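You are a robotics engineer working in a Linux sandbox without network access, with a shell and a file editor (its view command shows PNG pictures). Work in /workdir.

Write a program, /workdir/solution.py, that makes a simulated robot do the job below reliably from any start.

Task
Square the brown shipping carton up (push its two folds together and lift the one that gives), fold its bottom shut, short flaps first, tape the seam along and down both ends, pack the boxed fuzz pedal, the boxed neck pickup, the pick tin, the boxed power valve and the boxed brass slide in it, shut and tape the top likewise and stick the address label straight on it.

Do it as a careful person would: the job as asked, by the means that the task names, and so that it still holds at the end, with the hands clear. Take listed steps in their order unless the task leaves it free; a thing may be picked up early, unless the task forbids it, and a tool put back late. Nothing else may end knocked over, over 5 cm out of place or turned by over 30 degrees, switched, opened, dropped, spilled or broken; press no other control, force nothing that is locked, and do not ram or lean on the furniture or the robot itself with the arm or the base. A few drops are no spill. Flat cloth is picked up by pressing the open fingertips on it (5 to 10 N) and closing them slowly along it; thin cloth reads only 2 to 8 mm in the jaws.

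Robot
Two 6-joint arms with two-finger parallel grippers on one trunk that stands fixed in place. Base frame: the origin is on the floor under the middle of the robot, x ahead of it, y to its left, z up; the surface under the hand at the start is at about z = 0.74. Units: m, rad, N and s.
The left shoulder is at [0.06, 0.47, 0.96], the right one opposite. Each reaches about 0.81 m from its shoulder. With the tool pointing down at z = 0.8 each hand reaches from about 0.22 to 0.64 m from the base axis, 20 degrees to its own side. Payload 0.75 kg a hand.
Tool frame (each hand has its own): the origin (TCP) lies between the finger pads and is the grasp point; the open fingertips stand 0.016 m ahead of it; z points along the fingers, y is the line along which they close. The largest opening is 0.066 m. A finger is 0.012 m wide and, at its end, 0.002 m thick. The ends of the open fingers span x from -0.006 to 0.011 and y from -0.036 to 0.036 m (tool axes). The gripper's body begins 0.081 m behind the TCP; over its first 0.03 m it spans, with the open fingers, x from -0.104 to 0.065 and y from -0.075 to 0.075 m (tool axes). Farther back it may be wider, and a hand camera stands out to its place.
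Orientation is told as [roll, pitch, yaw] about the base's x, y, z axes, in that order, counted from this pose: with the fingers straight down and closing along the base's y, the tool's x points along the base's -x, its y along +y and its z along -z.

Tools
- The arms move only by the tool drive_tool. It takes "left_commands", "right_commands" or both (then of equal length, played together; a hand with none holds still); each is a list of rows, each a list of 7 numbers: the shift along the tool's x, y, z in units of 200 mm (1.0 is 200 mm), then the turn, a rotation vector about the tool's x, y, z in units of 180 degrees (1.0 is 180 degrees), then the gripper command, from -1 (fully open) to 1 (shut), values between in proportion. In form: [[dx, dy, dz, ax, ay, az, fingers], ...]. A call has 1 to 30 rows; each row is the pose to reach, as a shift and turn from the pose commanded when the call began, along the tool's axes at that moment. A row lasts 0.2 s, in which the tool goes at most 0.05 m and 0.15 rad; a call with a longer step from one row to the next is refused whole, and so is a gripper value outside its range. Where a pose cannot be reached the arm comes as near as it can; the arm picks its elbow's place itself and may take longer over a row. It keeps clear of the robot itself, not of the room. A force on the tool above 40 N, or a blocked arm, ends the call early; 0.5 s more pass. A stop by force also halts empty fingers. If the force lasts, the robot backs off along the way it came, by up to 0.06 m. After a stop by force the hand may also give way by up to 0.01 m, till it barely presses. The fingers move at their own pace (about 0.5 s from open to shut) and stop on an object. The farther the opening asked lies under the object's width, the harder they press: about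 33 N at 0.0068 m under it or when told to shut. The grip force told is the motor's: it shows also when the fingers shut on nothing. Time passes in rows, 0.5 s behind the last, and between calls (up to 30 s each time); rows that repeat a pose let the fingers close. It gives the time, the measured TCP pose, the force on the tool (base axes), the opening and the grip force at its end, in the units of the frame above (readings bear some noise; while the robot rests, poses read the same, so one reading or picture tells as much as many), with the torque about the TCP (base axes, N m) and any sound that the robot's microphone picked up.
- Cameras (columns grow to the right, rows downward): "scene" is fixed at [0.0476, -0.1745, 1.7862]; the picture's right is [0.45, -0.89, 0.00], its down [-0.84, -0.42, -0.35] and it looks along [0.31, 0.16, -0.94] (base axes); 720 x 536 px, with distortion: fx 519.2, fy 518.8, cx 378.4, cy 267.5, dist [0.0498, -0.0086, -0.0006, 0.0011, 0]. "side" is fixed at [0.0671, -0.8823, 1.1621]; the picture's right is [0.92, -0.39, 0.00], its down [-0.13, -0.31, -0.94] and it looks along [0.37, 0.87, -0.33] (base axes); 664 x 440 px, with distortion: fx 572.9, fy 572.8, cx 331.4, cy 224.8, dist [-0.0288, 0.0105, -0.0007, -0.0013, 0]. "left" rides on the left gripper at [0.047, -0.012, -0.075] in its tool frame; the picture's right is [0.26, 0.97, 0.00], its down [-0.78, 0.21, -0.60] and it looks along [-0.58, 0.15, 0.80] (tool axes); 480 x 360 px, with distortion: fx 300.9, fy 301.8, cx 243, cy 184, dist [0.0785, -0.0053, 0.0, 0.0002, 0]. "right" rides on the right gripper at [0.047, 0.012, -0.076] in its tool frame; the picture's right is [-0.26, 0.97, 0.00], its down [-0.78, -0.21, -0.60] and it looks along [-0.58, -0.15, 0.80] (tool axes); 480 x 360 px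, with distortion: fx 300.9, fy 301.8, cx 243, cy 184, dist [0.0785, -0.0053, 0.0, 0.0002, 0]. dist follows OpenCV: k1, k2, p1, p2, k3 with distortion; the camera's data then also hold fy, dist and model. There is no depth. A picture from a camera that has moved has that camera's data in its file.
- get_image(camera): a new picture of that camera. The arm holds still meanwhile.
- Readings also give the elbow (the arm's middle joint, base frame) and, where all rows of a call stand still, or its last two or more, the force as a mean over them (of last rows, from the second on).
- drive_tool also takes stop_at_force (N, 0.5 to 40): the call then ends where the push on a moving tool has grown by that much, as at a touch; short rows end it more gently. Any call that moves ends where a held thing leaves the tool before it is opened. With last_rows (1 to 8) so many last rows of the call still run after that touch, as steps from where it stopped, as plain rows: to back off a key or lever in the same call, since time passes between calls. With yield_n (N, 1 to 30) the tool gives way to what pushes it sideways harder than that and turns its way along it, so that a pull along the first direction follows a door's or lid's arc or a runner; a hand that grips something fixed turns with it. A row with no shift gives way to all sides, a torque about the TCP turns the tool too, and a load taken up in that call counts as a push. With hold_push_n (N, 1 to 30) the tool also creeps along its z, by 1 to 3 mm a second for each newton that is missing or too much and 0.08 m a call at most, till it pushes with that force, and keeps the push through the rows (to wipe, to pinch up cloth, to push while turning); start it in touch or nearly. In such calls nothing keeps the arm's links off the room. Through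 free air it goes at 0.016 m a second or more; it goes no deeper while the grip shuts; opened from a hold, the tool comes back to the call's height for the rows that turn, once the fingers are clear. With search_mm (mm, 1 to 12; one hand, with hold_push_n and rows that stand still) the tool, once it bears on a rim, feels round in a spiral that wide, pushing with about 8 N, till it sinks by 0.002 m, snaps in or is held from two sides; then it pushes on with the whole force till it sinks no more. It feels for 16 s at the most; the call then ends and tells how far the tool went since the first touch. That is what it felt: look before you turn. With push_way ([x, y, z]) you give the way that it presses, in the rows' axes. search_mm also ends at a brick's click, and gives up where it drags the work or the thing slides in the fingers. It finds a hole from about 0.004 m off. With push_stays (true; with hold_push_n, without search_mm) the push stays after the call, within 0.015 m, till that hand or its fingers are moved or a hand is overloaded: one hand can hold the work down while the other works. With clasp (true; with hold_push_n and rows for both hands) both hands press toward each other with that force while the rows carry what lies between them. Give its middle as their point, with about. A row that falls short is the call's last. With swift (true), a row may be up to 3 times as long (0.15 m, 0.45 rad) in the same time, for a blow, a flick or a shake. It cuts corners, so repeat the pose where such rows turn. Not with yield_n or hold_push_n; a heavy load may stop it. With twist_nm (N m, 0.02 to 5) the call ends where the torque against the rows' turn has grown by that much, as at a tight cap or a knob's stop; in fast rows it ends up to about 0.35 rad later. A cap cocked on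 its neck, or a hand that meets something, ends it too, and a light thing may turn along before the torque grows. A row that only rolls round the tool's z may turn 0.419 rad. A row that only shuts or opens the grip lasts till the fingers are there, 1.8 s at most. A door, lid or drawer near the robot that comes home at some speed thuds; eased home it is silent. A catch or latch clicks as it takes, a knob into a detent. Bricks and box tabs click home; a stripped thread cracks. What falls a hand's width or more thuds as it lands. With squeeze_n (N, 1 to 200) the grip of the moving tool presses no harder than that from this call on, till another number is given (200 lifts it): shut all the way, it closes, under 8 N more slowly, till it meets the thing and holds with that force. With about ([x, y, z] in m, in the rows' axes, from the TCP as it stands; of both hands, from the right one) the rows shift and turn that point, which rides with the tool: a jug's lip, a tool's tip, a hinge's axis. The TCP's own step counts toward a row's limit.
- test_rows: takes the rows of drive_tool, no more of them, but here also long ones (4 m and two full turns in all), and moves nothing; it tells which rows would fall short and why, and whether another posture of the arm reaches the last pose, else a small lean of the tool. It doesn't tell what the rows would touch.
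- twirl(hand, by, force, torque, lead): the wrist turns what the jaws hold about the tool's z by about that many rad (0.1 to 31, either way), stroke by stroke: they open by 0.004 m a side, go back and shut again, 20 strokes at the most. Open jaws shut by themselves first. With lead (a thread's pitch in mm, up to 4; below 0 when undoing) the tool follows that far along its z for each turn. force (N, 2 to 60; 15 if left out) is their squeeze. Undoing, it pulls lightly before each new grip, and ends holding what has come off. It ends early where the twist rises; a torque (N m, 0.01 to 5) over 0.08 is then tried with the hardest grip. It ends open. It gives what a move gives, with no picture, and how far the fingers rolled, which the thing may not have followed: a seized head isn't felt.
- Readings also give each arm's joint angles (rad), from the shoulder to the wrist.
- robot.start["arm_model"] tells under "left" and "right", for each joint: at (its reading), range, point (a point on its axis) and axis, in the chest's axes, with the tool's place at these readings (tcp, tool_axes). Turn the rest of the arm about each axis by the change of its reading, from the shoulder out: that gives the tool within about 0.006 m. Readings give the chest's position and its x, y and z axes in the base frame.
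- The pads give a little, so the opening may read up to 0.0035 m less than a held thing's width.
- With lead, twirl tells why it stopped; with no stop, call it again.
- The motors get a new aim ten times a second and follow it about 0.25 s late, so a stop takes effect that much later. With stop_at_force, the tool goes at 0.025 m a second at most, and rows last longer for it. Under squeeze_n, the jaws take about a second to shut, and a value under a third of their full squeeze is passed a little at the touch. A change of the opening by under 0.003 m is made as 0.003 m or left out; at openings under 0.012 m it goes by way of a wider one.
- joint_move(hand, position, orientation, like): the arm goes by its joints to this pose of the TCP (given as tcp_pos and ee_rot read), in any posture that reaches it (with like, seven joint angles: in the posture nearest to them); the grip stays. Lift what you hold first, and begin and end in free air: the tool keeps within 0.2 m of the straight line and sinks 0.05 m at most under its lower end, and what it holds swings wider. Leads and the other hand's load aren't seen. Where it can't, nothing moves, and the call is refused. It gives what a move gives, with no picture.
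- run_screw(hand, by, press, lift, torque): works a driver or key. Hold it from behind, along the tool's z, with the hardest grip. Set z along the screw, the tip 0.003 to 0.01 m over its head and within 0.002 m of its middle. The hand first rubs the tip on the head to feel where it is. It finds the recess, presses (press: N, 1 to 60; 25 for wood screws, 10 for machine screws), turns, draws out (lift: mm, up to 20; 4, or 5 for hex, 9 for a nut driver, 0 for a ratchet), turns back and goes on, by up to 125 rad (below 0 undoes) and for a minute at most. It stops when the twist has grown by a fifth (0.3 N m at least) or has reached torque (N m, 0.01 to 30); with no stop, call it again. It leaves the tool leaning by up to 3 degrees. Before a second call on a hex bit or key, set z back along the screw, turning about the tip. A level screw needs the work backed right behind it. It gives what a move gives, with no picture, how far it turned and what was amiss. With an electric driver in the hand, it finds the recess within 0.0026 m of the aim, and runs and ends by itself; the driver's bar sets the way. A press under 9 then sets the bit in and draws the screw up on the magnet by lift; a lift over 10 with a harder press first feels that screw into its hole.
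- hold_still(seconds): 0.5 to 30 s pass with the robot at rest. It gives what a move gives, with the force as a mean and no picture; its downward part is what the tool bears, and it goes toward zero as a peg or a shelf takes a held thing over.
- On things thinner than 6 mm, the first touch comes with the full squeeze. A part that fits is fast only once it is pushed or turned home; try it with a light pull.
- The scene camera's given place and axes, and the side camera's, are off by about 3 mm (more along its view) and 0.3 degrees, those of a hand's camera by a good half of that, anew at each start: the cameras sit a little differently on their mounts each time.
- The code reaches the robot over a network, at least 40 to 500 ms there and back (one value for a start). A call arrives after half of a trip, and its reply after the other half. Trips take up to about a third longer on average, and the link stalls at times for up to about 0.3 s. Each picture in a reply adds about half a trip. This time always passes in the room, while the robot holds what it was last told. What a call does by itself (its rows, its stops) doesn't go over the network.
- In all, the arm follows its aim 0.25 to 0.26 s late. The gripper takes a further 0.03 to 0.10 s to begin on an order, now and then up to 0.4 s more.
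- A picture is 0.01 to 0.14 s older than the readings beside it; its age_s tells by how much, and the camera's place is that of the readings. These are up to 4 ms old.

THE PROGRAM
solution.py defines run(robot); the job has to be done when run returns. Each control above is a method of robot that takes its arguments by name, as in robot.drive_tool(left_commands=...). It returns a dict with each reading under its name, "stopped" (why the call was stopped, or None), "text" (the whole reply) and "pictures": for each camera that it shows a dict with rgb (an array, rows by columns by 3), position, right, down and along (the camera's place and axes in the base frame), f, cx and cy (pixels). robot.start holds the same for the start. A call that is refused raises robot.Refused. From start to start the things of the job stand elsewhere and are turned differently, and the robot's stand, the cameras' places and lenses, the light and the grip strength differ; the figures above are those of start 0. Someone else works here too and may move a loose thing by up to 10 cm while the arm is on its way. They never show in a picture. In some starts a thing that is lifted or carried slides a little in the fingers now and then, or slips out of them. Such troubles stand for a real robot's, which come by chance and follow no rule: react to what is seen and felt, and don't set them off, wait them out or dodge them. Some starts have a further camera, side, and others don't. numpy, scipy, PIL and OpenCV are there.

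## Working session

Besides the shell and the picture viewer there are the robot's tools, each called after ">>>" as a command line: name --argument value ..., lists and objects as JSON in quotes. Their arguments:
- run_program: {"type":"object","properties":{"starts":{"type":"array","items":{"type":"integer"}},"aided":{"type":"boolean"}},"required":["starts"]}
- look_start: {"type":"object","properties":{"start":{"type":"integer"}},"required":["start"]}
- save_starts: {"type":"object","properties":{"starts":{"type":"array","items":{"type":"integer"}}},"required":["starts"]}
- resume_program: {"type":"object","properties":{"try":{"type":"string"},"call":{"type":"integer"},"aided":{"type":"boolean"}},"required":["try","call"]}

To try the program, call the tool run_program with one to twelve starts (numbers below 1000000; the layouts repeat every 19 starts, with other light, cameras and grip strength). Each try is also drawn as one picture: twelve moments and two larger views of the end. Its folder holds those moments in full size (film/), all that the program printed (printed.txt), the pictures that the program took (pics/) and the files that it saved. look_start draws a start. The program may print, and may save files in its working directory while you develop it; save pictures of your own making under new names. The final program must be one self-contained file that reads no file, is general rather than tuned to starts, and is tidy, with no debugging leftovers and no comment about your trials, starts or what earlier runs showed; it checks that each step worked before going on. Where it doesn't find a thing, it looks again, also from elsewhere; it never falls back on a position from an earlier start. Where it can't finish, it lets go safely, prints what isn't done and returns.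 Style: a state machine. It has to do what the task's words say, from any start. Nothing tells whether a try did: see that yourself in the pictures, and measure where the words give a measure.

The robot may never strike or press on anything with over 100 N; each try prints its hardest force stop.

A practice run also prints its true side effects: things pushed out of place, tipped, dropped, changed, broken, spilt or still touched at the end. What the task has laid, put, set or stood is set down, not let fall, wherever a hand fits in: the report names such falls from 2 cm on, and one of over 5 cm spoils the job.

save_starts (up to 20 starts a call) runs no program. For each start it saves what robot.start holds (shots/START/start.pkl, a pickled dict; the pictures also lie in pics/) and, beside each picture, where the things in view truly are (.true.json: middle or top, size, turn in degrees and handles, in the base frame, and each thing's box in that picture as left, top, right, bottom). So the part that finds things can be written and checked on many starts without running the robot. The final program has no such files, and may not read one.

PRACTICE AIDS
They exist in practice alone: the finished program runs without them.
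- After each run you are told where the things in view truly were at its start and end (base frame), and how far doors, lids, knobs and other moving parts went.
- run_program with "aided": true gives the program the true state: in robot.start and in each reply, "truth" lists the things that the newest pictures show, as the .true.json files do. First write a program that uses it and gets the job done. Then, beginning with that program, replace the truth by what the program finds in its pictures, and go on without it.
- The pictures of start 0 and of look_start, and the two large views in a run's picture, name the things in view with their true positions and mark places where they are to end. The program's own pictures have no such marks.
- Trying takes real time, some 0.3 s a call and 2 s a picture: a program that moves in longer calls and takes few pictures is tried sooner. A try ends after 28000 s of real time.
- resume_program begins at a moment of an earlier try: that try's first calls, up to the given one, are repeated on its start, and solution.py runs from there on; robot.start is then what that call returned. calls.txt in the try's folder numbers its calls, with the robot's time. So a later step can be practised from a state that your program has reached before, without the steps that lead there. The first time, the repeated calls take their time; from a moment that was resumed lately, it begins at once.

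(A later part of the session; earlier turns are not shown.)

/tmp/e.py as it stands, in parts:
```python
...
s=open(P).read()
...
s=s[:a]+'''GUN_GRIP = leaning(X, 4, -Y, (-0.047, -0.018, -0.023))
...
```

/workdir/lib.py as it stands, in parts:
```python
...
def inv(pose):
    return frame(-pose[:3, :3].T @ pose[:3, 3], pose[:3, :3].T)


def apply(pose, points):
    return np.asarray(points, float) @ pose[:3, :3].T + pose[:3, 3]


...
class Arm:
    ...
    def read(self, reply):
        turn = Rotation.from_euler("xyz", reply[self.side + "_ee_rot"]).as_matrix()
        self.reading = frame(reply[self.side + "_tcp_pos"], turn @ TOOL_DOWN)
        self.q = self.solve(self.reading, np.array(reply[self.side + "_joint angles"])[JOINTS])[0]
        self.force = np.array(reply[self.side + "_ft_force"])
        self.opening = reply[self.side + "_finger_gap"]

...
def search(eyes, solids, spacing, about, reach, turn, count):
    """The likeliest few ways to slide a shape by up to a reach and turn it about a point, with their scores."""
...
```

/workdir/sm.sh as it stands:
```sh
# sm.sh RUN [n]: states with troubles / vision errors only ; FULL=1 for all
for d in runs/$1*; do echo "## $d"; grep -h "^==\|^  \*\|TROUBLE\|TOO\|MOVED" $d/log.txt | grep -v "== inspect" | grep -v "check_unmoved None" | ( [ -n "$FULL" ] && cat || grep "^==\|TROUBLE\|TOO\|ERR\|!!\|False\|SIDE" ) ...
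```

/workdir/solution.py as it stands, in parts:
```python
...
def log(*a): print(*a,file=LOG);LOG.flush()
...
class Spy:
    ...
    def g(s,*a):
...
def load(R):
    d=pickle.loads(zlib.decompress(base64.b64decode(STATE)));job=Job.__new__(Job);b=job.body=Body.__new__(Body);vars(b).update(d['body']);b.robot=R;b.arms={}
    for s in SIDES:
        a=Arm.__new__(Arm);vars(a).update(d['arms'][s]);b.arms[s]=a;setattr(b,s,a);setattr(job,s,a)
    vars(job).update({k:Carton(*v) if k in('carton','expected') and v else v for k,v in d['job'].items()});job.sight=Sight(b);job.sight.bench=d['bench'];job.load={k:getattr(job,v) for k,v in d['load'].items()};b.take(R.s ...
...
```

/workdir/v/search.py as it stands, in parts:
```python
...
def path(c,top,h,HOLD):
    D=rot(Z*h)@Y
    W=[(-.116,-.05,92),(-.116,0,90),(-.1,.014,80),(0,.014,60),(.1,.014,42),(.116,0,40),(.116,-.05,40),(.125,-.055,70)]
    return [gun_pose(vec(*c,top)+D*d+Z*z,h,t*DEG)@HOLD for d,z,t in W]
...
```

>>> run_program --starts '[39,40,41,42,44,45,46,51]' --aided true

```text
start 39: the program ran to its end; ended at 955 s after 623 calls; force stops 0; side effects: none; picture: runs/099_start39/film.png
truly, at the start (base frame, m): brown shipping carton middle [0.375, 0.021, 0.742], turned -65.0 degrees; boxed fuzz pedal middle [0.515, 0.307, 0.768], turned -88.0 degrees; brown shipping carton inside top [0.335, 0.002, 0.813], turned -65.0 degrees; boxed neck pickup middle [0.432, 0.312, 0.759], turned -93.0 degrees; pick tin middle [0.35, 0.322, 0.754], turned -85.0 degrees; boxed power valve middle [0.495, 0.209, 0.762], turned 1.0 degrees; boxed brass slide middle [0.365, 0.22, 0.759], turned -4.0 degrees; address label middle [0.362, -0.45, 0.815], turned -90.0 degrees; order tray middle [0.43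, 0.272, 0.746], turned -90.0 degrees; brown shipping carton left bottom flap middle [0.288, 0.013, 0.748], turned to 0.0 degrees (shut 90.0, open 0.0); brown shipping carton front bottom flap middle [0.297, -0.016, 0.742], turned to 0.0 degrees (shut 90.0, open 0.0); brown shipping carton left top flap middle [0.437, 0.083, 0.748], turned to 0.0 degrees (shut 90.0, open 0.0); brown shipping carton back bottom flap middle [0.357, -0.142, 0.751], turned to 0.0 degrees (shut 90.0, open 0.0); brown shipping carton left wall middle [0.363, 0.048, 0.748], turned to 2.0 degrees (shut 90.0, open 0.0); brown shipping carton front top flap middle [0.454, 0.058, 0.742], turned to 0.0 degrees (shut 90.0, open 0.0); brown shipping carton back wall middle [0.435, -0.106, 0.751], turned to 178.0 degrees (shut 90.0, open 0.0)
truly, at the end (base frame, m): brown shipping carton middle [0.421, 0.056, 0.792], turned -30.0 degrees; boxed fuzz pedal middle [0.382, 0.026, 0.771], turned -28.0 degrees; brown shipping carton inside top [0.385, -0.006, 0.748], turned -30.0 degrees; boxed neck pickup middle [0.339, -0.014, 0.762], turned -30.0 degrees; pick tin middle [0.376, 0.027, 0.805], turned -29.0 degrees; boxed power valve middle [0.338, -0.015, 0.795], turned -31.0 degrees; boxed brass slide middle [0.417, -0.058, 0.762], turned 149.0 degrees; address label middle [0.374, -0.041, 0.845], turned -119.0 degrees; brown shipping carton back top flap middle [0.372, -0.04, 0.843], turned to 90.3 degrees (shut 90.0, open 0.0); brown shipping carton front top flap middle [0.403, 0.025, 0.843], turned to 90.2 degrees (shut 90.0, open 0.0); brown shipping carton left top flap middle [0.331, 0.027, 0.839], turned to 90.0 degrees (shut 90.0, open 0.0); red tape gun middle [0.445, -0.307, 0.769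], turned 2.0 degrees; order tray middle [0.43, 0.272, 0.746], turned -90.0 degrees; brown shipping carton right top flap middle [0.444, -0.042, 0.839], turned to 90.0 degrees (shut 90.0, open 0.0); brown shipping carton back wall middle [0.355, -0.071, 0.792], turned to 92.7 degrees (shut 90.0, open 0.0); label feeder middle [0.4, -0.45, 0.777], turned -90.0 degrees
truly, parts that move: brown shipping carton left bottom flap turns from 90 (shut) to 0 (open) degrees: 0 at the start, 0 to 105.3 on the way, 89.7 at the end; brown shipping carton front bottom flap turns from 90 (shut) to 0 (open) degrees: 0 at the start, 0 to 90.3 on the way, 90 at the end; brown shipping carton left top flap turns from 90 (shut) to 0 (open) degrees: 0 at the start, 0 to 104.2 on the way, 90 at the end; brown shipping carton back bottom flap turns from 90 (shut) to 0 (open) degrees: 0 at the start, 0 to 90.6 on the way, 90 at the end; brown shipping carton left wall turns from 90 (shut) to 0 (open) degrees: 2 at the start, 2 to 135 on the way, 87.3 at the end; brown shipping carton front top flap turns from 90 (shut) to 0 (open) degrees: 0 at the start, -73.1 to 90.7 on the way, 90.2 at the end; brown shipping carton back wall turns from 90 (shut) to 0 (open) degrees: 178 at the start, 45 to 178 on the way, 92.7 at the end; brown shipping carton right bottom flap turns from 90 (shut) to 0 (open) degrees: -0 at the start, -0 to 110.3 on the way, 89.7 at the end
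The carton is packed, taped and labelled.

start 40: the program ran to its end; ended at 1243 s after 851 calls; force stops 0; side effects: none; picture: runs/099_start40/film.png
truly, at the start (base frame, m): brown shipping carton middle [0.337, -0.022, 0.742], turned -77.0 degrees; boxed fuzz pedal middle [0.465, 0.257, 0.768], turned -88.0 degrees; brown shipping carton inside top [0.294, -0.033, 0.813], turned -77.0 degrees; boxed neck pickup middle [0.382, 0.262, 0.759], turned -93.0 degrees; pick tin middle [0.3, 0.272, 0.754], turned -85.0 degrees; boxed power valve middle [0.445, 0.159, 0.762], turned 1.0 degrees; boxed brass slide middle [0.315, 0.17, 0.759], turned -4.0 degrees; address label middle [0.312, -0.5, 0.815], turned -90.0 degrees; order tray middle [0.38, 0.222, 0.746], turned -90.0 degrees; brown shipping carton left bottom flap middle [0.25, -0.012, 0.748], turned to 0.0 degrees (shut 90.0, open 0.0); brown shipping carton front bottom flap middle [0.253, -0.042, 0.742], turned to 0.0 degrees (shut 90.0, open 0.0); brown shipping carton left wall middle [0.33, 0.007, 0.748], turned to 2.0 degrees (shut 90.0, open 0.0); brown shipping carton left top flap middle [0.41, 0.026, 0.748], turned to 0.0 degrees (shut 90.0, open 0.0); brown shipping carton back bottom flap middle [0.285, -0.178, 0.751], turned to 0.0 degrees (shut 90.0, open 0.0); brown shipping carton back wall middle [0.369, -0.158, 0.751], turned to 178.0 degrees (shut 90.0, open 0.0); patch plug middle [0.498, 0.366, 0.75], turned -90.0 degrees
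truly, at the end (base frame, m): brown shipping carton middle [0.406, 0.023, 0.792], turned -24.0 degrees; address label middle [0.365, -0.076, 0.845], turned -113.0 degrees; brown shipping carton back top flap middle [0.369, -0.079, 0.843], turned to 90.2 degrees (shut 90.0, open 0.0); red tape gun middle [0.411, -0.34, 0.769], turned -2.0 degrees; brown shipping carton front top flap middle [0.392, -0.01, 0.843], turned to 89.8 degrees (shut 90.0, open 0.0); order tray middle [0.387, 0.223, 0.746], turned -90.0 degrees; brown shipping carton left top flap middle [0.32, -0.016, 0.839], turned to 89.9 degrees (shut 90.0, open 0.0); brown shipping carton back wall middle [0.354, -0.111, 0.792], turned to 92.8 degrees (shut 90.0, open 0.0); brown shipping carton right top flap middle [0.44, -0.073, 0.839], turned to 89.9 degrees (shut 90.0, open 0.0); label feeder middle [0.35, -0.5, 0.777], turned -90.0 degrees; brown shipping carton left wall middle [0.287, -0.003, 0.792], turned to 87.2 degrees (shut 90.0, open 0.0); brown shipping carton right wall middle [0.473, -0.086, 0.792], turned to 87.2 degrees (shut 90.0, open 0.0); patch plug middle [0.498, 0.366, 0.75], turned -90.0 degrees; patch plug middle [0.498, 0.406, 0.75], turned -90.0 degrees; patch plug middle [0.498, 0.438, 0.75], turned -90.0 degrees
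truly, parts that move: brown shipping carton left bottom flap turns from 90 (shut) to 0 (open) degrees: 0 at the start, 0 to 99.2 on the way, 89.7 at the end; brown shipping carton front bottom flap turns from 90 (shut) to 0 (open) degrees: 0 at the start, 0 to 90.3 on the way, 90 at the end; brown shipping carton left wall turns from 90 (shut) to 0 (open) degrees: 2 at the start, 2 to 135 on the way, 87.2 at the end; brown shipping carton left top flap turns from 90 (shut) to 0 (open) degrees: 0 at the start, -0.9 to 97.4 on the way, 89.9 at the end; brown shipping carton back bottom flap turns from 90 (shut) to 0 (open) degrees: 0 at the start, 0 to 90.3 on the way, 90 at the end; brown shipping carton back wall turns from 90 (shut) to 0 (open) degrees: 178 at the start, 45 to 178 on the way, 92.8 at the end; brown shipping carton right bottom flap turns from 90 (shut) to 0 (open) degrees: -0 at the start, -0 to 100.4 on the way, 89.7 at the end; brown shipping carton right wall turns from 90 (shut) to 0 (open) degrees: 2 at the start, 2 to 135 on the way, 87.2 at the end
TROUBLE the valve is not in the grip [('take_good', 1692)]
  @ 432  backB=90 frontB=90 frontT=-30 leftB=90 leftT=-1 leftW=87 | [0.412, -0.067, 0.792] -105.0 90
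TROUBLE the tape does not take [('tape', 1611), ('lay', 1600)]
  @ 591  backT=90 backW=93 frontT=90 leftT=90 leftW=87 rightT=90 rightW=87 | [0.416, 0.025, 0.792] -28.0 90
TROUBLE stopped in row 6 (right hand): the arm was blocked; the commanded pose is now the measured one [('tape', 1615), ('lay', 1592)]
  @ 683  backT=90 backW=93 frontT=90 leftT=90 leftW=87 rightT=90 rightW=87 | [0.398, 0.016, 0.792] -30.0 90
The carton is packed, taped and labelled.

start 41: the program ran to its end; ended at 1216 s after 801 calls; force stops 0; side effects: none; picture: runs/099_start41/film.png
truly, at the start (base frame, m): brown shipping carton middle [0.372, 0.082, 0.742], turned -81.0 degrees; boxed fuzz pedal middle [0.515, 0.357, 0.768], turned -88.0 degrees; brown shipping carton inside top [0.328, 0.075, 0.813], turned -81.0 degrees; boxed neck pickup middle [0.432, 0.362, 0.759], turned -93.0 degrees; pick tin middle [0.35, 0.372, 0.754], turned -85.0 degrees; boxed power valve middle [0.495, 0.259, 0.762], turned 1.0 degrees; boxed brass slide middle [0.365, 0.27, 0.759], turned -4.0 degrees; address label middle [0.362, -0.4, 0.815], turned -90.0 degrees; brown shipping carton back wall middle [0.392, -0.056, 0.751], turned to 178.0 degrees (shut 90.0, open 0.0); brown shipping carton back bottom flap middle [0.307, -0.069, 0.751], turned to 0.0 degrees (shut 90.0, open 0.0); brown shipping carton right wall middle [0.397, -0.086, 0.744], turned to 2.0 degrees (shut 90.0, open 0.0); brown shipping carton right bottom flap middle [0.315, -0.098, 0.744], turned to -0.0 degrees (shut 90.0, open 0.0); brown shipping carton back top flap middle [0.478, -0.044, 0.751], turned to 0.0 degrees (shut 90.0, open 0.0); brown shipping carton front bottom flap middle [0.286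, 0.069, 0.742], turned to 0.0 degrees (shut 90.0, open 0.0); brown shipping carton left wall middle [0.367, 0.112, 0.748], turned to 2.0 degrees (shut 90.0, open 0.0); brown shipping carton left bottom flap middle [0.286, 0.1, 0.748], turned to 0.0 degrees (shut 90.0, open 0.0)
truly, at the end (base frame, m): brown shipping carton middle [0.408, 0.068, 0.792], turned -24.0 degrees; address label middle [0.366, -0.029, 0.845], turned -112.0 degrees; brown shipping carton back top flap middle [0.37, -0.033, 0.843], turned to 90.2 degrees (shut 90.0, open 0.0); brown shipping carton front top flap middle [0.393, 0.035, 0.843], turned to 90.2 degrees (shut 90.0, open 0.0); brown shipping carton left top flap middle [0.322, 0.029, 0.839], turned to 89.9 degrees (shut 90.0, open 0.0); label feeder middle [0.4, -0.4, 0.777], turned -90.0 degrees; red tape gun middle [0.448, -0.246, 0.769], turned 0.0 degrees; brown shipping carton back wall middle [0.356, -0.066, 0.792], turned to 92.7 degrees (shut 90.0, open 0.0); brown shipping carton right top flap middle [0.442, -0.027, 0.839], turned to 89.9 degrees (shut 90.0, open 0.0); order tray middle [0.439, 0.322, 0.746], turned -90.0 degrees; brown shipping carton left wall middle [0.288, 0.041, 0.792], turned to 87.3 degrees (shut 90.0, open 0.0); brown shipping carton right wall middle [0.475, -0.04, 0.792], turned to 87.3 degrees (shut 90.0, open 0.0); brown shipping carton back bottom flap middle [0.37, -0.033, 0.742], turned to 90.0 degrees (shut 90.0, open 0.0); patch plug middle [0.548, 0.466, 0.75], turned -90.0 degrees
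truly, parts that move: brown shipping carton back wall turns from 90 (shut) to 0 (open) degrees: 178 at the start, 45 to 178 on the way, 92.7 at the end; brown shipping carton back bottom flap turns from 90 (shut) to 0 (open) degrees: 0 at the start, 0 to 90.3 on the way, 90 at the end; brown shipping carton right wall turns from 90 (shut) to 0 (open) degrees: 2 at the start, 2 to 135 on the way, 87.3 at the end; brown shipping carton right bottom flap turns from 90 (shut) to 0 (open) degrees: -0 at the start, -0 to 100.3 on the way, 89.7 at the end; brown shipping carton back top flap turns from 90 (shut) to 0 (open) degrees: 0 at the start, -66.5 to 90.3 on the way, 90.2 at the end; brown shipping carton front bottom flap turns from 90 (shut) to 0 (open) degrees: 0 at the start, 0 to 90.3 on the way, 90 at the end; brown shipping carton left wall turns from 90 (shut) to 0 (open) degrees: 2 at the start, 2 to 100.9 on the way, 87.3 at the end; brown shipping carton left bottom flap turns from 90 (shut) to 0 (open) degrees: 0 at the start, 0 to 99.6 on the way, 89.7 at the end
TROUBLE the tape does not take [('tape', 1615), ('lay', 1600)]
  @ 202  backB=90 backW=93 frontB=90 leftB=90 leftW=87 rightB=90 | [0.352, -0.061, 0.861] -26.0 90
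TROUBLE stopped in row 3 (left hand): the held thing left the tool; the commanded pose is now the measured one [('take_good', 1694), ('line', 382)]
  @ 477  frontB=90 frontT=-34 leftB=90 leftW=87 | [0.408, 0.052, 0.792] -95.0 90
TROUBLE the tape does not take [('tape', 1611), ('lay', 1600)]
  @ 635  backB=90 backT=90 backW=93 frontB=90 frontT=90 leftT=90 leftW=87 rightT=90 rightW=87 | [0.418, 0.067, 0.792] -28.0 90
The carton is packed, taped and labelled.

start 42: the program ran to its end; ended at 1100 s after 682 calls; force stops 0; side effects: none; picture: runs/099_start42/film.png
truly, at the start (base frame, m): brown shipping carton middle [0.488, 0.078, 0.742], turned -85.0 degrees; boxed fuzz pedal middle [0.565, 0.357, 0.768], turned -88.0 degrees; brown shipping carton inside top [0.444, 0.074, 0.813], turned -85.0 degrees; boxed neck pickup middle [0.482, 0.362, 0.759], turned -93.0 degrees; pick tin middle [0.4, 0.372, 0.754], turned -85.0 degrees; boxed power valve middle [0.545, 0.259, 0.762], turned 1.0 degrees; boxed brass slide middle [0.415, 0.27, 0.759], turned -4.0 degrees; address label middle [0.412, -0.4, 0.815], turned -90.0 degrees; order tray middle [0.48, 0.322, 0.746], turned -90.0 degrees; brown shipping carton left bottom flap middle [0.403, 0.1, 0.748], turned to 0.0 degrees (shut 90.0, open 0.0); brown shipping carton left wall middle [0.485, 0.108, 0.748], turned to 2.0 degrees (shut 90.0, open 0.0); brown shipping carton front bottom flap middle [0.402, 0.07, 0.742], turned to 0.0 degrees (shut 90.0, open 0.0); brown shipping carton back bottom flap middle [0.414, -0.07, 0.751], turned to 0.0 degrees (shut 90.0, open 0.0); brown shipping carton left top flap middle [0.567, 0.115, 0.748], turned to 0.0 degrees (shut 90.0, open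 0.0); brown shipping carton right bottom flap middle [0.421, -0.099, 0.744], turned to -0.0 degrees (shut 90.0, open 0.0); brown shipping carton front top flap middle [0.574, 0.085, 0.742], turned to 0.0 degrees (shut 90.0, open 0.0)
truly, at the end (base frame, m): brown shipping carton middle [0.457, 0.062, 0.792], turned -27.0 degrees; address label middle [0.412, -0.035, 0.845], turned -116.0 degrees; brown shipping carton back top flap middle [0.413, -0.036, 0.843], turned to 90.3 degrees (shut 90.0, open 0.0); brown shipping carton front top flap middle [0.44, 0.031, 0.843], turned to 90.2 degrees (shut 90.0, open 0.0); brown shipping carton left top flap middle [0.368, 0.029, 0.839], turned to 89.9 degrees (shut 90.0, open 0.0); label feeder middle [0.45, -0.4, 0.777], turned -90.0 degrees; brown shipping carton right top flap middle [0.485, -0.035, 0.839], turned to 89.9 degrees (shut 90.0, open 0.0); red tape gun middle [0.503, -0.248, 0.769], turned -1.0 degrees; brown shipping carton back wall middle [0.396, -0.068, 0.792], turned to 92.7 degrees (shut 90.0, open 0.0); order tray middle [0.481, 0.322, 0.746], turned -90.0 degrees; brown shipping carton left wall middle [0.336, 0.044, 0.792], turned to 87.3 degrees (shut 90.0, open 0.0); brown shipping carton right wall middle [0.517, -0.05, 0.792], turned to 87.3 degrees (shut 90.0, open 0.0); brown shipping carton back bottom flap middle [0.413, -0.036, 0.742], turned to 90.0 degrees (shut 90.0, open 0.0); patch plug middle [0.598, 0.466, 0.75], turned -90.0 degrees
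truly, parts that move: brown shipping carton left bottom flap turns from 90 (shut) to 0 (open) degrees: 0 at the start, 0 to 105.9 on the way, 89.7 at the end; brown shipping carton left wall turns from 90 (shut) to 0 (open) degrees: 2 at the start, 2 to 104.6 on the way, 87.3 at the end; brown shipping carton front bottom flap turns from 90 (shut) to 0 (open) degrees: 0 at the start, 0 to 90.3 on the way, 90 at the end; brown shipping carton back bottom flap turns from 90 (shut) to 0 (open) degrees: 0 at the start, 0 to 90.6 on the way, 90 at the end; brown shipping carton left top flap turns from 90 (shut) to 0 (open) degrees: 0 at the start, 0 to 102.1 on the way, 89.9 at the end; brown shipping carton right bottom flap turns from 90 (shut) to 0 (open) degrees: -0 at the start, -0 to 104.1 on the way, 89.7 at the end; brown shipping carton front top flap turns from 90 (shut) to 0 (open) degrees: 0 at the start, -76.9 to 90.6 on the way, 90.2 at the end; brown shipping carton right wall turns from 90 (shut) to 0 (open) degrees: 2 at the start, 2 to 135 on the way, 87.3 at the end
TROUBLE the right hand is blocked [('tape', 1559), ('take_gun', 1519)]
  @ 524  backB=90 backT=90 backW=93 frontT=90 leftB=90 leftT=90 leftW=87 rightT=90 rightW=87 | [0.455, 0.064, 0.792] -28.0 90
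The carton is packed, taped and labelled.

start 44: the program ran to its end; ended at 957 s after 618 calls; force stops 0; side effects: none; picture: runs/099_start44/film.png
truly, at the start (base frame, m): boxed fuzz pedal middle [0.415, 0.407, 0.768], turned -88.0 degrees; brown shipping carton inside top [0.303, 0.139, 0.813], turned -116.0 degrees; boxed neck pickup middle [0.332, 0.412, 0.759], turned -93.0 degrees; pick tin middle [0.25, 0.422, 0.754], turned -85.0 degrees; boxed power valve middle [0.395, 0.309, 0.762], turned 1.0 degrees; boxed brass slide middle [0.265, 0.32, 0.759], turned -4.0 degrees; address label middle [0.262, -0.35, 0.815], turned -90.0 degrees; brown shipping carton back wall middle [0.282, -0.006, 0.751], turned to 178.0 degrees (shut 90.0, open 0.0); order tray middle [0.33, 0.372, 0.746], turned -90.0 degrees; patch plug middle [0.448, 0.516, 0.75], turned -90.0 degrees; brown shipping carton right wall middle [0.268, -0.034, 0.744], turned to 2.0 degrees (shut 90.0, open 0.0); brown shipping carton back bottom flap middle [0.204, 0.031, 0.751], turned to 0.0 degrees (shut 90.0, open 0.0); brown shipping carton back top flap middle [0.359, -0.044, 0.751], turned to 0.0 degrees (shut 90.0, open 0.0); patch plug middle [0.448, 0.556, 0.75], turned -90.0 degrees; brown shipping carton right top flap middle [0.343, -0.07, 0.744], turned to -0.0 degrees (shut 90.0, open 0.0); patch plug middle [0.448, 0.588, 0.75], turned -90.0 degrees
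truly, at the end (base frame, m): brown shipping carton middle [0.413, 0.063, 0.792], turned -27.0 degrees; boxed fuzz pedal middle [0.378, 0.034, 0.771], turned -24.0 degrees; brown shipping carton inside top [0.381, -0.001, 0.748], turned -27.0 degrees; boxed neck pickup middle [0.333, -0.015, 0.762], turned -27.0 degrees; pick tin middle [0.37, 0.033, 0.805], turned -24.0 degrees; boxed power valve middle [0.333, -0.012, 0.795], turned -27.0 degrees; boxed brass slide middle [0.418, -0.049, 0.762], turned 154.0 degrees; address label middle [0.367, -0.033, 0.845], turned -115.0 degrees; label feeder middle [0.3, -0.35, 0.777], turned -90.0 degrees; red tape gun middle [0.363, -0.216, 0.769], turned -3.0 degrees; brown shipping carton back top flap middle [0.368, -0.035, 0.843], turned to 90.3 degrees (shut 90.0, open 0.0); brown shipping carton front top flap middle [0.397, 0.031, 0.843], turned to 90.2 degrees (shut 90.0, open 0.0); brown shipping carton left top flap middle [0.324, 0.028, 0.839], turned to 89.9 degrees (shut 90.0, open 0.0); brown shipping carton right top flap middle [0.441, -0.032, 0.839], turned to 89.9 degrees (shut 90.0, open 0.0); brown shipping carton back wall middle [0.352, -0.067, 0.792], turned to 91.4 degrees (shut 90.0, open 0.0); order tray middle [0.323, 0.372, 0.746], turned -90.0 degrees
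truly, parts that move: brown shipping carton back wall turns from 90 (shut) to 0 (open) degrees: 178 at the start, 45 to 178 on the way, 91.4 at the end; brown shipping carton right wall turns from 90 (shut) to 0 (open) degrees: 2 at the start, 2 to 135 on the way, 88.6 at the end; brown shipping carton back bottom flap turns from 90 (shut) to 0 (open) degrees: 0 at the start, 0 to 90.3 on the way, 90 at the end; brown shipping carton back top flap turns from 90 (shut) to 0 (open) degrees: 0 at the start, -66.9 to 90.3 on the way, 90.3 at the end; brown shipping carton right top flap turns from 90 (shut) to 0 (open) degrees: -0 at the start, -0 to 103.8 on the way, 89.9 at the end; brown shipping carton left bottom flap turns from 90 (shut) to 0 (open) degrees: 0 at the start, 0 to 102.7 on the way, 89.7 at the end; brown shipping carton front bottom flap turns from 90 (shut) to 0 (open) degrees: 0 at the start, 0 to 90.3 on the way, 90 at the end; brown shipping carton left wall turns from 90 (shut) to 0 (open) degrees: 2 at the start, 2 to 135 on the way, 88.6 at the end
The carton is packed, taped and labelled.

start 45: the program ran to its end; ended at 1165 s after 634 calls; force stops 0; side effects: none; picture: runs/099_start45/film.png
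truly, at the start (base frame, m): brown shipping carton middle [0.429, 0.022, 0.742], turned -90.0 degrees; boxed fuzz pedal middle [0.515, 0.307, 0.768], turned -88.0 degrees; brown shipping carton inside top [0.384, 0.022, 0.813], turned -90.0 degrees; boxed neck pickup middle [0.432, 0.312, 0.759], turned -93.0 degrees; pick tin middle [0.35, 0.322, 0.754], turned -85.0 degrees; boxed power valve middle [0.495, 0.209, 0.762], turned 1.0 degrees; boxed brass slide middle [0.365, 0.22, 0.759], turned -4.0 degrees; address label middle [0.362, -0.45, 0.815], turned -90.0 degrees; order tray middle [0.43, 0.272, 0.746], turned -90.0 degrees; patch plug middle [0.548, 0.416, 0.75], turned -90.0 degrees; patch plug middle [0.548, 0.456, 0.75], turned -90.0 degrees; patch plug middle [0.548, 0.488, 0.75], turned -90.0 degrees; brown shipping carton back bottom flap middle [0.344, -0.118, 0.751], turned to 0.0 degrees (shut 90.0, open 0.0); patch plug middle [0.548, 0.528, 0.75], turned -90.0 degrees; patch lead middle [0.647, 0.437, 0.747]; patch plug middle [0.548, 0.56, 0.75], turned -90.0 degrees
truly, at the end (base frame, m): brown shipping carton middle [0.417, 0.065, 0.792], turned -29.0 degrees; boxed fuzz pedal middle [0.38, 0.035, 0.771], turned -29.0 degrees; brown shipping carton inside top [0.382, 0.003, 0.748], turned -29.0 degrees; boxed neck pickup middle [0.337, -0.006, 0.762], turned -29.0 degrees; pick tin middle [0.377, 0.034, 0.805], turned -29.0 degrees; boxed power valve middle [0.338, -0.006, 0.795], turned -29.0 degrees; boxed brass slide middle [0.415, -0.053, 0.762], turned 148.0 degrees; address label middle [0.366, -0.028, 0.845], turned -119.0 degrees; brown shipping carton back top flap middle [0.369, -0.032, 0.843], turned to 90.3 degrees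 (shut 90.0, open 0.0); brown shipping carton front top flap middle [0.399, 0.034, 0.843], turned to 90.2 degrees (shut 90.0, open 0.0); brown shipping carton left top flap middle [0.327, 0.035, 0.839], turned to 89.9 degrees (shut 90.0, open 0.0); red tape gun middle [0.442, -0.304, 0.769], turned 3.0 degrees; brown shipping carton right top flap middle [0.441, -0.032, 0.839], turned to 89.9 degrees (shut 90.0, open 0.0); brown shipping carton back wall middle [0.352, -0.063, 0.792], turned to 92.6 degrees (shut 90.0, open 0.0); order tray middle [0.424, 0.271, 0.746], turned -89.0 degrees; label feeder middle [0.4, -0.45, 0.777], turned -90.0 degrees
truly, parts that move: brown shipping carton back bottom flap turns from 90 (shut) to 0 (open) degrees: 0 at the start, 0 to 90.5 on the way, 90 at the end; brown shipping carton back wall turns from 90 (shut) to 0 (open) degrees: 178 at the start, 45 to 178 on the way, 92.6 at the end; brown shipping carton right bottom flap turns from 90 (shut) to 0 (open) degrees: -0 at the start, -0 to 109.2 on the way, 89.7 at the end; brown shipping carton right wall turns from 90 (shut) to 0 (open) degrees: 2 at the start, 2 to 135 on the way, 87.4 at the end; brown shipping carton right top flap turns from 90 (shut) to 0 (open) degrees: -0 at the start, -0 to 100.6 on the way, 89.9 at the end; brown shipping carton back top flap turns from 90 (shut) to 0 (open) degrees: 0 at the start, -71.5 to 90.3 on the way, 90.3 at the end; brown shipping carton left top flap turns from 90 (shut) to 0 (open) degrees: 0 at the start, 0 to 100.2 on the way, 89.9 at the end; brown shipping carton left wall turns from 90 (shut) to 0 (open) degrees: 2 at the start, 2 to 135 on the way, 87.4 at the end
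The carton is packed, taped and labelled.

start 46: the program ran to its end; ended at 1278 s after 847 calls; force stops 0; side effects: none; picture: runs/099_start46/film.png
truly, at the start (base frame, m): brown shipping carton middle [0.403, 0.162, 0.742], turned -70.0 degrees; boxed fuzz pedal middle [0.515, 0.457, 0.768], turned -88.0 degrees; brown shipping carton inside top [0.361, 0.147, 0.813], turned -70.0 degrees; boxed neck pickup middle [0.432, 0.462, 0.759], turned -93.0 degrees; pick tin middle [0.35, 0.472, 0.754], turned -85.0 degrees; boxed power valve middle [0.495, 0.359, 0.762], turned 1.0 degrees; boxed brass slide middle [0.365, 0.37, 0.759], turned -4.0 degrees; address label middle [0.362, -0.3, 0.815], turned -90.0 degrees; brown shipping carton front bottom flap middle [0.322, 0.133, 0.742], turned to 0.0 degrees (shut 90.0, open 0.0); brown shipping carton back bottom flap middle [0.368, 0.001, 0.751], turned to 0.0 degrees (shut 90.0, open 0.0); brown shipping carton left bottom flap middle [0.315, 0.163, 0.748], turned to 0.0 degrees (shut 90.0, open 0.0); brown shipping carton back wall middle [0.45, 0.03, 0.751], turned to 178.0 degrees (shut 90.0, open 0.0); brown shipping carton left wall middle [0.393, 0.19, 0.748], turned to 2.0 degrees (shut 90.0, open 0.0); order tray middle [0.43, 0.422, 0.746], turned -90.0 degrees; brown shipping carton left top flap middle [0.471, 0.218, 0.748], turned to 0.0 degrees (shut 90.0, open 0.0); brown shipping carton front top flap middle [0.484, 0.191, 0.742], turned to 0.0 degrees (shut 90.0, open 0.0)
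truly, at the end (base frame, m): brown shipping carton middle [0.42, 0.104, 0.792], turned -26.0 degrees; address label middle [0.378, 0.005, 0.845], turned -115.0 degrees; label feeder middle [0.4, -0.302, 0.777], turned -90.0 degrees; brown shipping carton front top flap middle [0.404, 0.072, 0.843], turned to 90.2 degrees (shut 90.0, open 0.0); brown shipping carton back top flap middle [0.378, 0.004, 0.843], turned to 90.2 degrees (shut 90.0, open 0.0); brown shipping carton left top flap middle [0.332, 0.068, 0.839], turned to 89.9 degrees (shut 90.0, open 0.0); red tape gun middle [0.441, -0.144, 0.769], turned 6.0 degrees; brown shipping carton back wall middle [0.362, -0.028, 0.792], turned to 92.7 degrees (shut 90.0, open 0.0); brown shipping carton right top flap middle [0.45, 0.008, 0.839], turned to 89.9 degrees (shut 90.0, open 0.0); order tray middle [0.431, 0.422, 0.746], turned -90.0 degrees; brown shipping carton left wall middle [0.299, 0.083, 0.792], turned to 87.3 degrees (shut 90.0, open 0.0); brown shipping carton right wall middle [0.482, -0.007, 0.792], turned to 87.3 degrees (shut 90.0, open 0.0)
truly, parts that move: brown shipping carton front bottom flap turns from 90 (shut) to 0 (open) degrees: 0 at the start, 0 to 90.3 on the way, 90 at the end; brown shipping carton back bottom flap turns from 90 (shut) to 0 (open) degrees: 0 at the start, 0 to 90.5 on the way, 90 at the end; brown shipping carton left bottom flap turns from 90 (shut) to 0 (open) degrees: 0 at the start, 0 to 103.1 on the way, 89.7 at the end; brown shipping carton back wall turns from 90 (shut) to 0 (open) degrees: 178 at the start, 45 to 178 on the way, 92.7 at the end; brown shipping carton left wall turns from 90 (shut) to 0 (open) degrees: 2 at the start, 2 to 135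 on the way, 87.3 at the end; brown shipping carton left top flap turns from 90 (shut) to 0 (open) degrees: 0 at the start, 0 to 103.6 on the way, 89.9 at the end; brown shipping carton front top flap turns from 90 (shut) to 0 (open) degrees: 0 at the start, -72.5 to 90.5 on the way, 90.2 at the end; brown shipping carton back top flap turns from 90 (shut) to 0 (open) degrees: 0 at the start, -65.1 to 90.4 on the way, 90.2 at the end
TROUBLE stopped in row 3 (left hand): the held thing left the tool; the commanded pose is now the measured one [('take_good', 1694), ('line', 382)]
  @ 360  backT=-31 leftB=90 leftW=87 | [0.416, 0.038, 0.792] -100.0 90
TROUBLE the pedal finds no room in the carton [('stow_good', 1714)]
  @ 417  backB=90 backT=-31 backW=93 frontB=90 frontT=-34 leftB=90 leftW=87 | [0.41, 0.033, 0.792] -103.0 90
TROUBLE stopped in row 3 (left hand): the held thing left the tool; the commanded pose is now the measured one [('take_good', 1694), ('line', 382)]
  @ 473  leftW=87 | [0.419, 0.03, 0.792] -104.0 90
TROUBLE the tape does not take [('tape', 1626), ('lay', 1600)]
  @ 673  backT=90 backW=93 frontT=90 leftT=90 leftW=87 rightT=90 rightW=87 | [0.416, 0.109, 0.792] -28.0 90
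The carton is packed, taped and labelled.

start 51: the program ran to its end; ended at 1164 s after 705 calls; force stops 0; side effects: none; picture: runs/099_start51/film.png
truly, at the start (base frame, m): brown shipping carton middle [0.441, -0.011, 0.742], turned -88.0 degrees; boxed fuzz pedal middle [0.515, 0.257, 0.768], turned -88.0 degrees; brown shipping carton inside top [0.396, -0.012, 0.813], turned -88.0 degrees; boxed neck pickup middle [0.432, 0.262, 0.759], turned -93.0 degrees; pick tin middle [0.35, 0.272, 0.754], turned -85.0 degrees; boxed power valve middle [0.495, 0.159, 0.762], turned 1.0 degrees; boxed brass slide middle [0.365, 0.17, 0.759], turned -4.0 degrees; address label middle [0.362, -0.5, 0.815], turned -90.0 degrees; brown shipping carton back bottom flap middle [0.358, -0.153, 0.751], turned to 0.0 degrees (shut 90.0, open 0.0); brown shipping carton right bottom flap middle [0.363, -0.183, 0.744], turned to -0.0 degrees (shut 90.0, open 0.0); brown shipping carton back wall middle [0.445, -0.151, 0.751], turned to 178.0 degrees (shut 90.0, open 0.0); brown shipping carton front bottom flap middle [0.354, -0.013, 0.742], turned to 0.0 degrees (shut 90.0, open 0.0); brown shipping carton left bottom flap middle [0.357, 0.017, 0.748], turned to 0.0 degrees (shut 90.0, open 0.0); order tray middle [0.43, 0.222, 0.746], turned -90.0 degrees; brown shipping carton left wall middle [0.44, 0.019, 0.748], turned to 2.0 degrees (shut 90.0, open 0.0); brown shipping carton back top flap middle [0.531, -0.148, 0.751], turned to 0.0 degrees (shut 90.0, open 0.0)
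truly, at the end (base frame, m): brown shipping carton middle [0.416, 0.026, 0.792], turned -28.0 degrees; boxed fuzz pedal middle [0.381, -0.004, 0.771], turned -27.0 degrees; boxed neck pickup middle [0.334, -0.045, 0.762], turned -29.0 degrees; pick tin middle [0.371, -0.004, 0.805], turned -27.0 degrees; boxed brass slide middle [0.416, -0.086, 0.762], turned 153.0 degrees; address label middle [0.37, -0.072, 0.845], turned -117.0 degrees; brown shipping carton back top flap middle [0.371, -0.072, 0.843], turned to 90.3 degrees (shut 90.0, open 0.0); brown shipping carton front top flap middle [0.399, -0.006, 0.843], turned to 90.2 degrees (shut 90.0, open 0.0); brown shipping carton left top flap middle [0.327, -0.007, 0.839], turned to 89.9 degrees (shut 90.0, open 0.0); red tape gun middle [0.435, -0.343, 0.769], turned -3.0 degrees; order tray middle [0.425, 0.22, 0.746], turned -90.0 degrees; brown shipping carton right top flap middle [0.443, -0.071, 0.839], turned to 90.0 degrees (shut 90.0, open 0.0); brown shipping carton back wall middle [0.355, -0.104, 0.792], turned to 92.6 degrees (shut 90.0, open 0.0); brown shipping carton left wall middle [0.295, 0.008, 0.792], turned to 87.4 degrees (shut 90.0, open 0.0); label feeder middle [0.4, -0.5, 0.777], turned -90.0 degrees; brown shipping carton right wall middle [0.476, -0.086, 0.792], turned to 87.4 degrees (shut 90.0, open 0.0)
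truly, parts that move: brown shipping carton back bottom flap turns from 90 (shut) to 0 (open) degrees: 0 at the start, 0 to 90.8 on the way, 90 at the end; brown shipping carton right bottom flap turns from 90 (shut) to 0 (open) degrees: -0 at the start, -0 to 106.5 on the way, 89.7 at the end; brown shipping carton back wall turns from 90 (shut) to 0 (open) degrees: 178 at the start, 45 to 178 on the way, 92.6 at the end; brown shipping carton front bottom flap turns from 90 (shut) to 0 (open) degrees: 0 at the start, 0 to 90.3 on the way, 90 at the end; brown shipping carton left bottom flap turns from 90 (shut) to 0 (open) degrees: 0 at the start, 0 to 105 on the way, 89.7 at the end; brown shipping carton left wall turns from 90 (shut) to 0 (open) degrees: 2 at the start, 2 to 104 on the way, 87.4 at the end; brown shipping carton back top flap turns from 90 (shut) to 0 (open) degrees: 0 at the start, -71.2 to 90.3 on the way, 90.3 at the end; brown shipping carton right wall turns from 90 (shut) to 0 (open) degrees: 2 at the start, 2 to 135 on the way, 87.4 at the end
TROUBLE the carton has been moved [('lay_down', 1390), ('tip_over', 1368)]
  @ 257  backB=90 backW=93 frontB=90 leftB=90 leftW=87 rightB=90 rightW=87 | [0.306, -0.034, 0.861] -87.0 90
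TROUBLE the carton has been moved [('lay_down', 1390), ('tip_over', 1368)]
  @ 274  backB=90 backW=93 frontB=90 leftB=90 leftW=87 rightB=90 rightW=87 | [0.306, -0.034, 0.861] -87.0 90
TROUBLE the carton has been moved [('lay_down', 1390), ('tip_over', 1368)]
  @ 294  backB=90 backW=93 frontB=90 leftB=90 leftW=87 rightB=90 rightW=87 | [0.306, -0.034, 0.861] -87.0 90
The carton is packed, taped and labelled.
```

```bash
cd /workdir && bash sm.sh 099 | cut -c1-900; ls runs/099_start40/pics | wc -l
```

```text
## runs/099_start39
 survey centre centre square stand_up FT turn_back lay_down spread G G take_good: *good !! the pedal  q .27: *good !! the pedal  q .38 stow_good G G FT LABEL report
## runs/099_start40
 survey centre centre square stand_up true_up FT FLIP spread G G G take_good:TROUBLE the valve is not in the grip [take_good, 1692)] recover G G fold turn_to_tape tape:TROUBLE the tape does not take [tape, 1611), lay, 1600)] recover return_gun turn_to_tape tape:TROUBLE stopped in row 6 right hand): the arm was blocked; the commanded pose is now the measured one [tape, 1615), lay, 1592)] recover return_gun: top [.295 -.006] 65 r94 [-40 54 88] ERR top [1 2 0 1 -130 -36] q .45 turn_to_tape: top [.379 -.036] 65 r93 [-41 55 88] ERR top [2 3 0 1 -131 -35] q .47 tape return_gun LABEL report
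## runs/099_start41
 survey centre square stand_up fold turn_to_tape tape:TROUBLE the tape does not take [tape, 1615), lay, 1600)] recover return_gun: bottom [.338 .031] 57 r88 [58 57 88] ERR bottom [-3 -2 0 0 -32 -32] q .47 turn_to_tape: bottom [.378 .002] 64 r88 [58 58 88] ERR bottom [-1 -2 -1 0 -31 -32] q .48 tape return_gun FLIP spread G G take_good: *good !! the pedal  q .34: *good !! the pedal  q .36 stow_good take_good:TROUBLE stopped in row 3 left hand): the held thing left the tool; the commanded pose is now the measured one [take_good, 1694), line, 382)] recover return_good G G fold turn_to_tape tape:TROUBLE the tape does not take [tape, 1611), lay, 1600)] recover return_gun turn_to_tape tape return_gun LABEL report
## runs/099_start42
 survey centre centre square stand_up FT FLIP true_up spread G G take_good: *good pedal [.556 .367 .8] SIDE e[-9 10 8 1] q .43: *good_close_by pedal [.561 .354 .798] SIDE e[-4 -3 6 0] q .45 stow_good G G fold turn_to_tape tape:TROUBLE the right hand is blocked [tape, 1559), take_gun, 1519)] recover tape return_gun LABEL report
## runs/099_start44
 survey centre square stand_up FT turn_back lay_down true_up spread G G take_good: *good pedal [.413 .419 .801] SIDE e[-2 12 9 1] q .43: *good_close_by pedal [.417 .406 .802] SIDE e[2 -1 10 0] q .46 stow_good G G FT LABEL report
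## runs/099_start45
 survey centre square stand_up FT FLIP spread G take_good: *good !! the slide  q .35: *good !! the slide  q .32 .32 stow_good take_good: *good !! the pedal  q .38: *good !! the pedal  q .35 stow_good G G FT LABEL report
## runs/099_start46
 survey centre centre square stand_up FT FLIP spread G take_good:TROUBLE stopped in row 3 left hand): the held thing left the tool; the commanded pose is now the measured one [take_good, 1694), line, 382)] recover return_good G take_good: *good pedal [.503 .479 .799] SIDE e[-12 22 7 2] q .41: *good_close_by pedal [.509 .465 .797] SIDE e[-6 8 5 2] q .43 stow_good:TROUBLE the pedal finds no room in the carton [stow_good, 1714)] recover return_good take_good: *good pedal [.498 .479 .799] SIDE e[-11 21 7 2] q .43: *good_close_by pedal [.503 .466 .8] SIDE e[-6 8 8 2] q .45 stow_good take_good:TROUBLE stopped in row 3 left hand): the held thing left the tool; the commanded pose is now the measured one [take_good, 1694), line, 382)] recover return_good G G fold turn_to_tape tape:TROUBLE the tape does not take [tape, 1626), lay, 1600)] recover return_gun turn_to_tape tape return_gun LABEL report
## runs/099_start51
 survey centre square stand_up FT turn_back lay_down: *check_unmoved !! the carton has been moved q .38 .39:TROUBLE the carton has been moved [lay_down, 1390), tip_over, 1368)] recover lay_down: *check_unmoved !! the carton has been moved q .38 .39:TROUBLE the carton has been moved [lay_down, 1390), tip_over, 1368)] recover lay_down: *check_unmoved !! the carton has been moved q .38 .38:TROUBLE the carton has been moved [lay_down, 1390), tip_over, 1368)] recover lay_down set_upright spread G take_good: *good !! the slide  q .38: *good !! the slide  q .33 stow_good take_good: *good !! the pedal  q .38: *good !! the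 pedal  q .38 stow_good G G FT LABEL report
338
```

```bash
cd /workdir && cat > tl.sh <<'E'
# tl.sh run:start occurrence : compact tape log in the carton's frame
python3 - "$@" <<'P'
import sys,re,glob,pickle,numpy as np
sys.path.insert(0,'.')
from lib import *
d='runs/'+sys.argv[1].replace(':','_start');n=int(sys.argv[2]);L=open(d+'/log.txt').read().split('== ')
blk=[b for b in L if b.startswith('tape ')][n-1];st=pickle.load(open(sorted(glob.glob(d+'/st_*[0-9]_tape.pkl'))[n-1],'rb'));C=inv(st['job']['carton'][1]);print(st['job']['carton'][0])
out=[];on=False
for l in blk.split('\n'):
    if '*roller' in l or '*gun' in l or 'TROUBLE' in l: out.append('\n'+re.sub(' +',' ',l)[:70]+'\n');on=on or '*roller' in l;continue
    m=re.search(r' (\w+):(\d+) .*r\[(.*?)\] e\[(.*?)\] F\[(.*?)\] g(\S+)(.*)',l)
    if m and on:
        p,e,F=(np.array(m[k].split(),float) for k in(3,4,5));p=apply(C,p)*1e3;e=C[:3,:3]@e;F=C[:3,:3]@F
        out.append('%s(%.0f %.0f %.0f|%.0f %.0f %.0f|F%.0f %.0f|%.1f)%s '%(m[2][-2:],*p,*e,*F[1:],float(m[6])*1e3,''.join(w[0].upper() for w in re.findall('rip|snap|thud',m[7]))))
print(''.join(out))
P
E
grep -n "lay(" solution.py | cut -c1-100; bash tl.sh 099:40 2; bash tl.sh 099:40 3 | tail -n +3 | cut -c1-2500
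```

```text
285:    def play(self, tracks, free=False, pushes=None, holding=False, **options):
325:                return self.play(rest, free, pushes, **options)
347:                self.play(tracks, free=True)
382:        self.play(tracks, **options)
401:            self.play(tracks, free=True, **options)
406:                self.play({side: [(goal, grip)] * 2}, free=True, **options)
422:        self.play({arm.side: [(arm.aim_q, grip_for(opening))] * rows}, **options)
1586:        def lay(normal, way, *places):
1611:        lay(-Y, Z, *((-end, z, 86 - 140 * z, 0) for z in (-0.043, -0.023, -0.004)))
1615:        lay(Z, Y, *((y, top, 76, 0) for y in np.linspace(-0.094, -0.01, 5)))
1623:        lay(Z, Y, *((y, top, 76 - 120 * y, 0) for y in np.linspace(0.011, 0.092, 5)))
1626:        lay(Y, -Z, *((end, z, 31 - 50 * z, 8) for z in (-0.006, -0.026, -0.045)))
top

 *gun [ 0.413 -0.34 0.765] -5 e[ 1 2 -4 -2] q 0.54 0.56

 *roller 1 q 0.28 0.54
06(-23 -105 221|1 -3 -3|F-2 -5|21.8) 07(-24 -106 201|-1 -3 -3|F0 0|21.8) 07(-24 -106 201|-1 -3 0|F1 2|21.8) 08(-23 -170 214|0 -4 0|F5 -3|21.8) 09(24 -173 143|3 -1 1|F3 -2|21.8) 09(23 -174 145|2 -1 3|F0 -3|21.8) 09(22 -173 140|0 -1 -2|F-2 -7|21.8) 92(25 -147 138|4 6 -4|F-7 -7|23.0) 92(23 -132 139|1 4 -3|F-7 -7|24.2) 92(23 -120 139|2 3 -4|F-7 -7|25.4) 92(22 -109 139|0 0 -3|F-9 -9|26.1) 92(20 -100 145|-1 0 -6|F-10 -8|27.3) 92(20 -92 147|-2 -2 -4|F-10 -9|28.5) 92(19 -89 148|-3 -7 -3|F-11 -9|28.9) 92(19 -88 148|-3 -9 -3|F-11 -8|28.9) 92(26 -88 144|-4 -10 5|F-6 1|28.9) 92(11 -85 150|-3 -7 2|F-11 -7|29.6) 92(18 -84 153|-4 -8 -2|F-10 -9|29.6) 92(17 -73 161|-4 -7 -2|F-10 -8|29.6) 92(17 -72 167|-5 -8 -2|F-9 -9|29.6) 92(26 -71 162|-4 -8 5|F-6 -3|29.6) 92(13 -68 165|-1 -5 0|F-10 -8|30.4) 92(11 -69 166|-2 -8 1|F-13 -7|30.4) 92(18 -69 172|-4 -9 -1|F-10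 -8|30.4) 
TROUBLE the tape does not take [('tape', 1611), ('lay', 1600)]

 *gun [ 0.397 -0.301 0.766] 1 e[ 1 1 -3 -2] q 0.53 0.54

 *roller 5 q 0.28 0.51
06(-27 -104 224|-1 -0 0|F-4 -6|21.8) 07(-30 -103 203|-3 -0 -1|F0 1|21.8) 08(-31 -166 220|-4 -1 4|F3 -3|21.8) 09(17 -170 146|-0 3 3|F4 -2|21.8) 09(18 -174 144|-0 -1 1|F3 0|21.8) 09(19 -174 145|0 -1 1|F0 -2|21.8) 09(19 -171 143|0 1 0|F-1 -5|21.8) 92(23 -146 139|5 7 -4|F-7 -8|23.0) 92(20 -132 143|2 5 -1|F-9 -6|24.2) 92(20 -119 143|1 3 -1|F-8 -7|25.4) 92(19 -110 144|0 -1 -1|F-9 -7|26.1) 92(18 -100 149|0 0 -3|F-9 -8|26.9) 92(17 -94 149|-1 -4 -3|F-9 -7|28.1) 92(17 -89 150|-1 -7 -3|F-11 -9|28.5) 92(16 -89 150|-2 -8 -3|F-10 -8|28.9) 92(25 -88 146|-1 -9 5|F-5 1|28.9) 92(9 -84 150|-1 -6 1|F-11 -7|29.6)R 92(7 -83 150|-2 -10 1|F-12 -7|29.6) 92(11 -74 164|-3 -9 -2|F-9 -9|29.6)R 92(12 -64 180|-2 -10 -2|F-13 -8|29.6)R 12(16 -130 222|1 -0 -3|F-5 -6|21.8) 71(15 -80 220|1 3 -5|F-2 -6|21.8) 71(13 -84 223|-0 -1 -1|F0 -6|21.8) 71(13 -84 225|-1 -0 0|F0 -6|21.8) 
 *roller 17 q 0.30 0.44
92(-5 -88 203|-1 -5 -1|F-2 0|22.2)R 92(-7 -72 191|-3 -14 -12|F-7 -6|23.4)R 92(-8 -59 184|-5 -15 -8|F-4 -2|24.2) 92(-9 -52 177|-6 -16 -8|F-5 -1|25.0) 92(-7 -45 171|-4 -19 -6|F-7 -1|25.7) 92(-8 -24 165|-5 -27 -7|F-10 -7|27.7) 92(-8 -11 161|-5 -37 -4|F-10 1|29.3) 92(-10 2 157|-7 -42 -5|F-13 -2|32.0) 92(-11 21 151|-7 -53 -7|F-16 -2|36.7) 92(-13 20 150|-10 -115 -2|F-4 0|34.7) 
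TROUBLE stopped in row 6 (right hand): the arm was blocked; the comman
```

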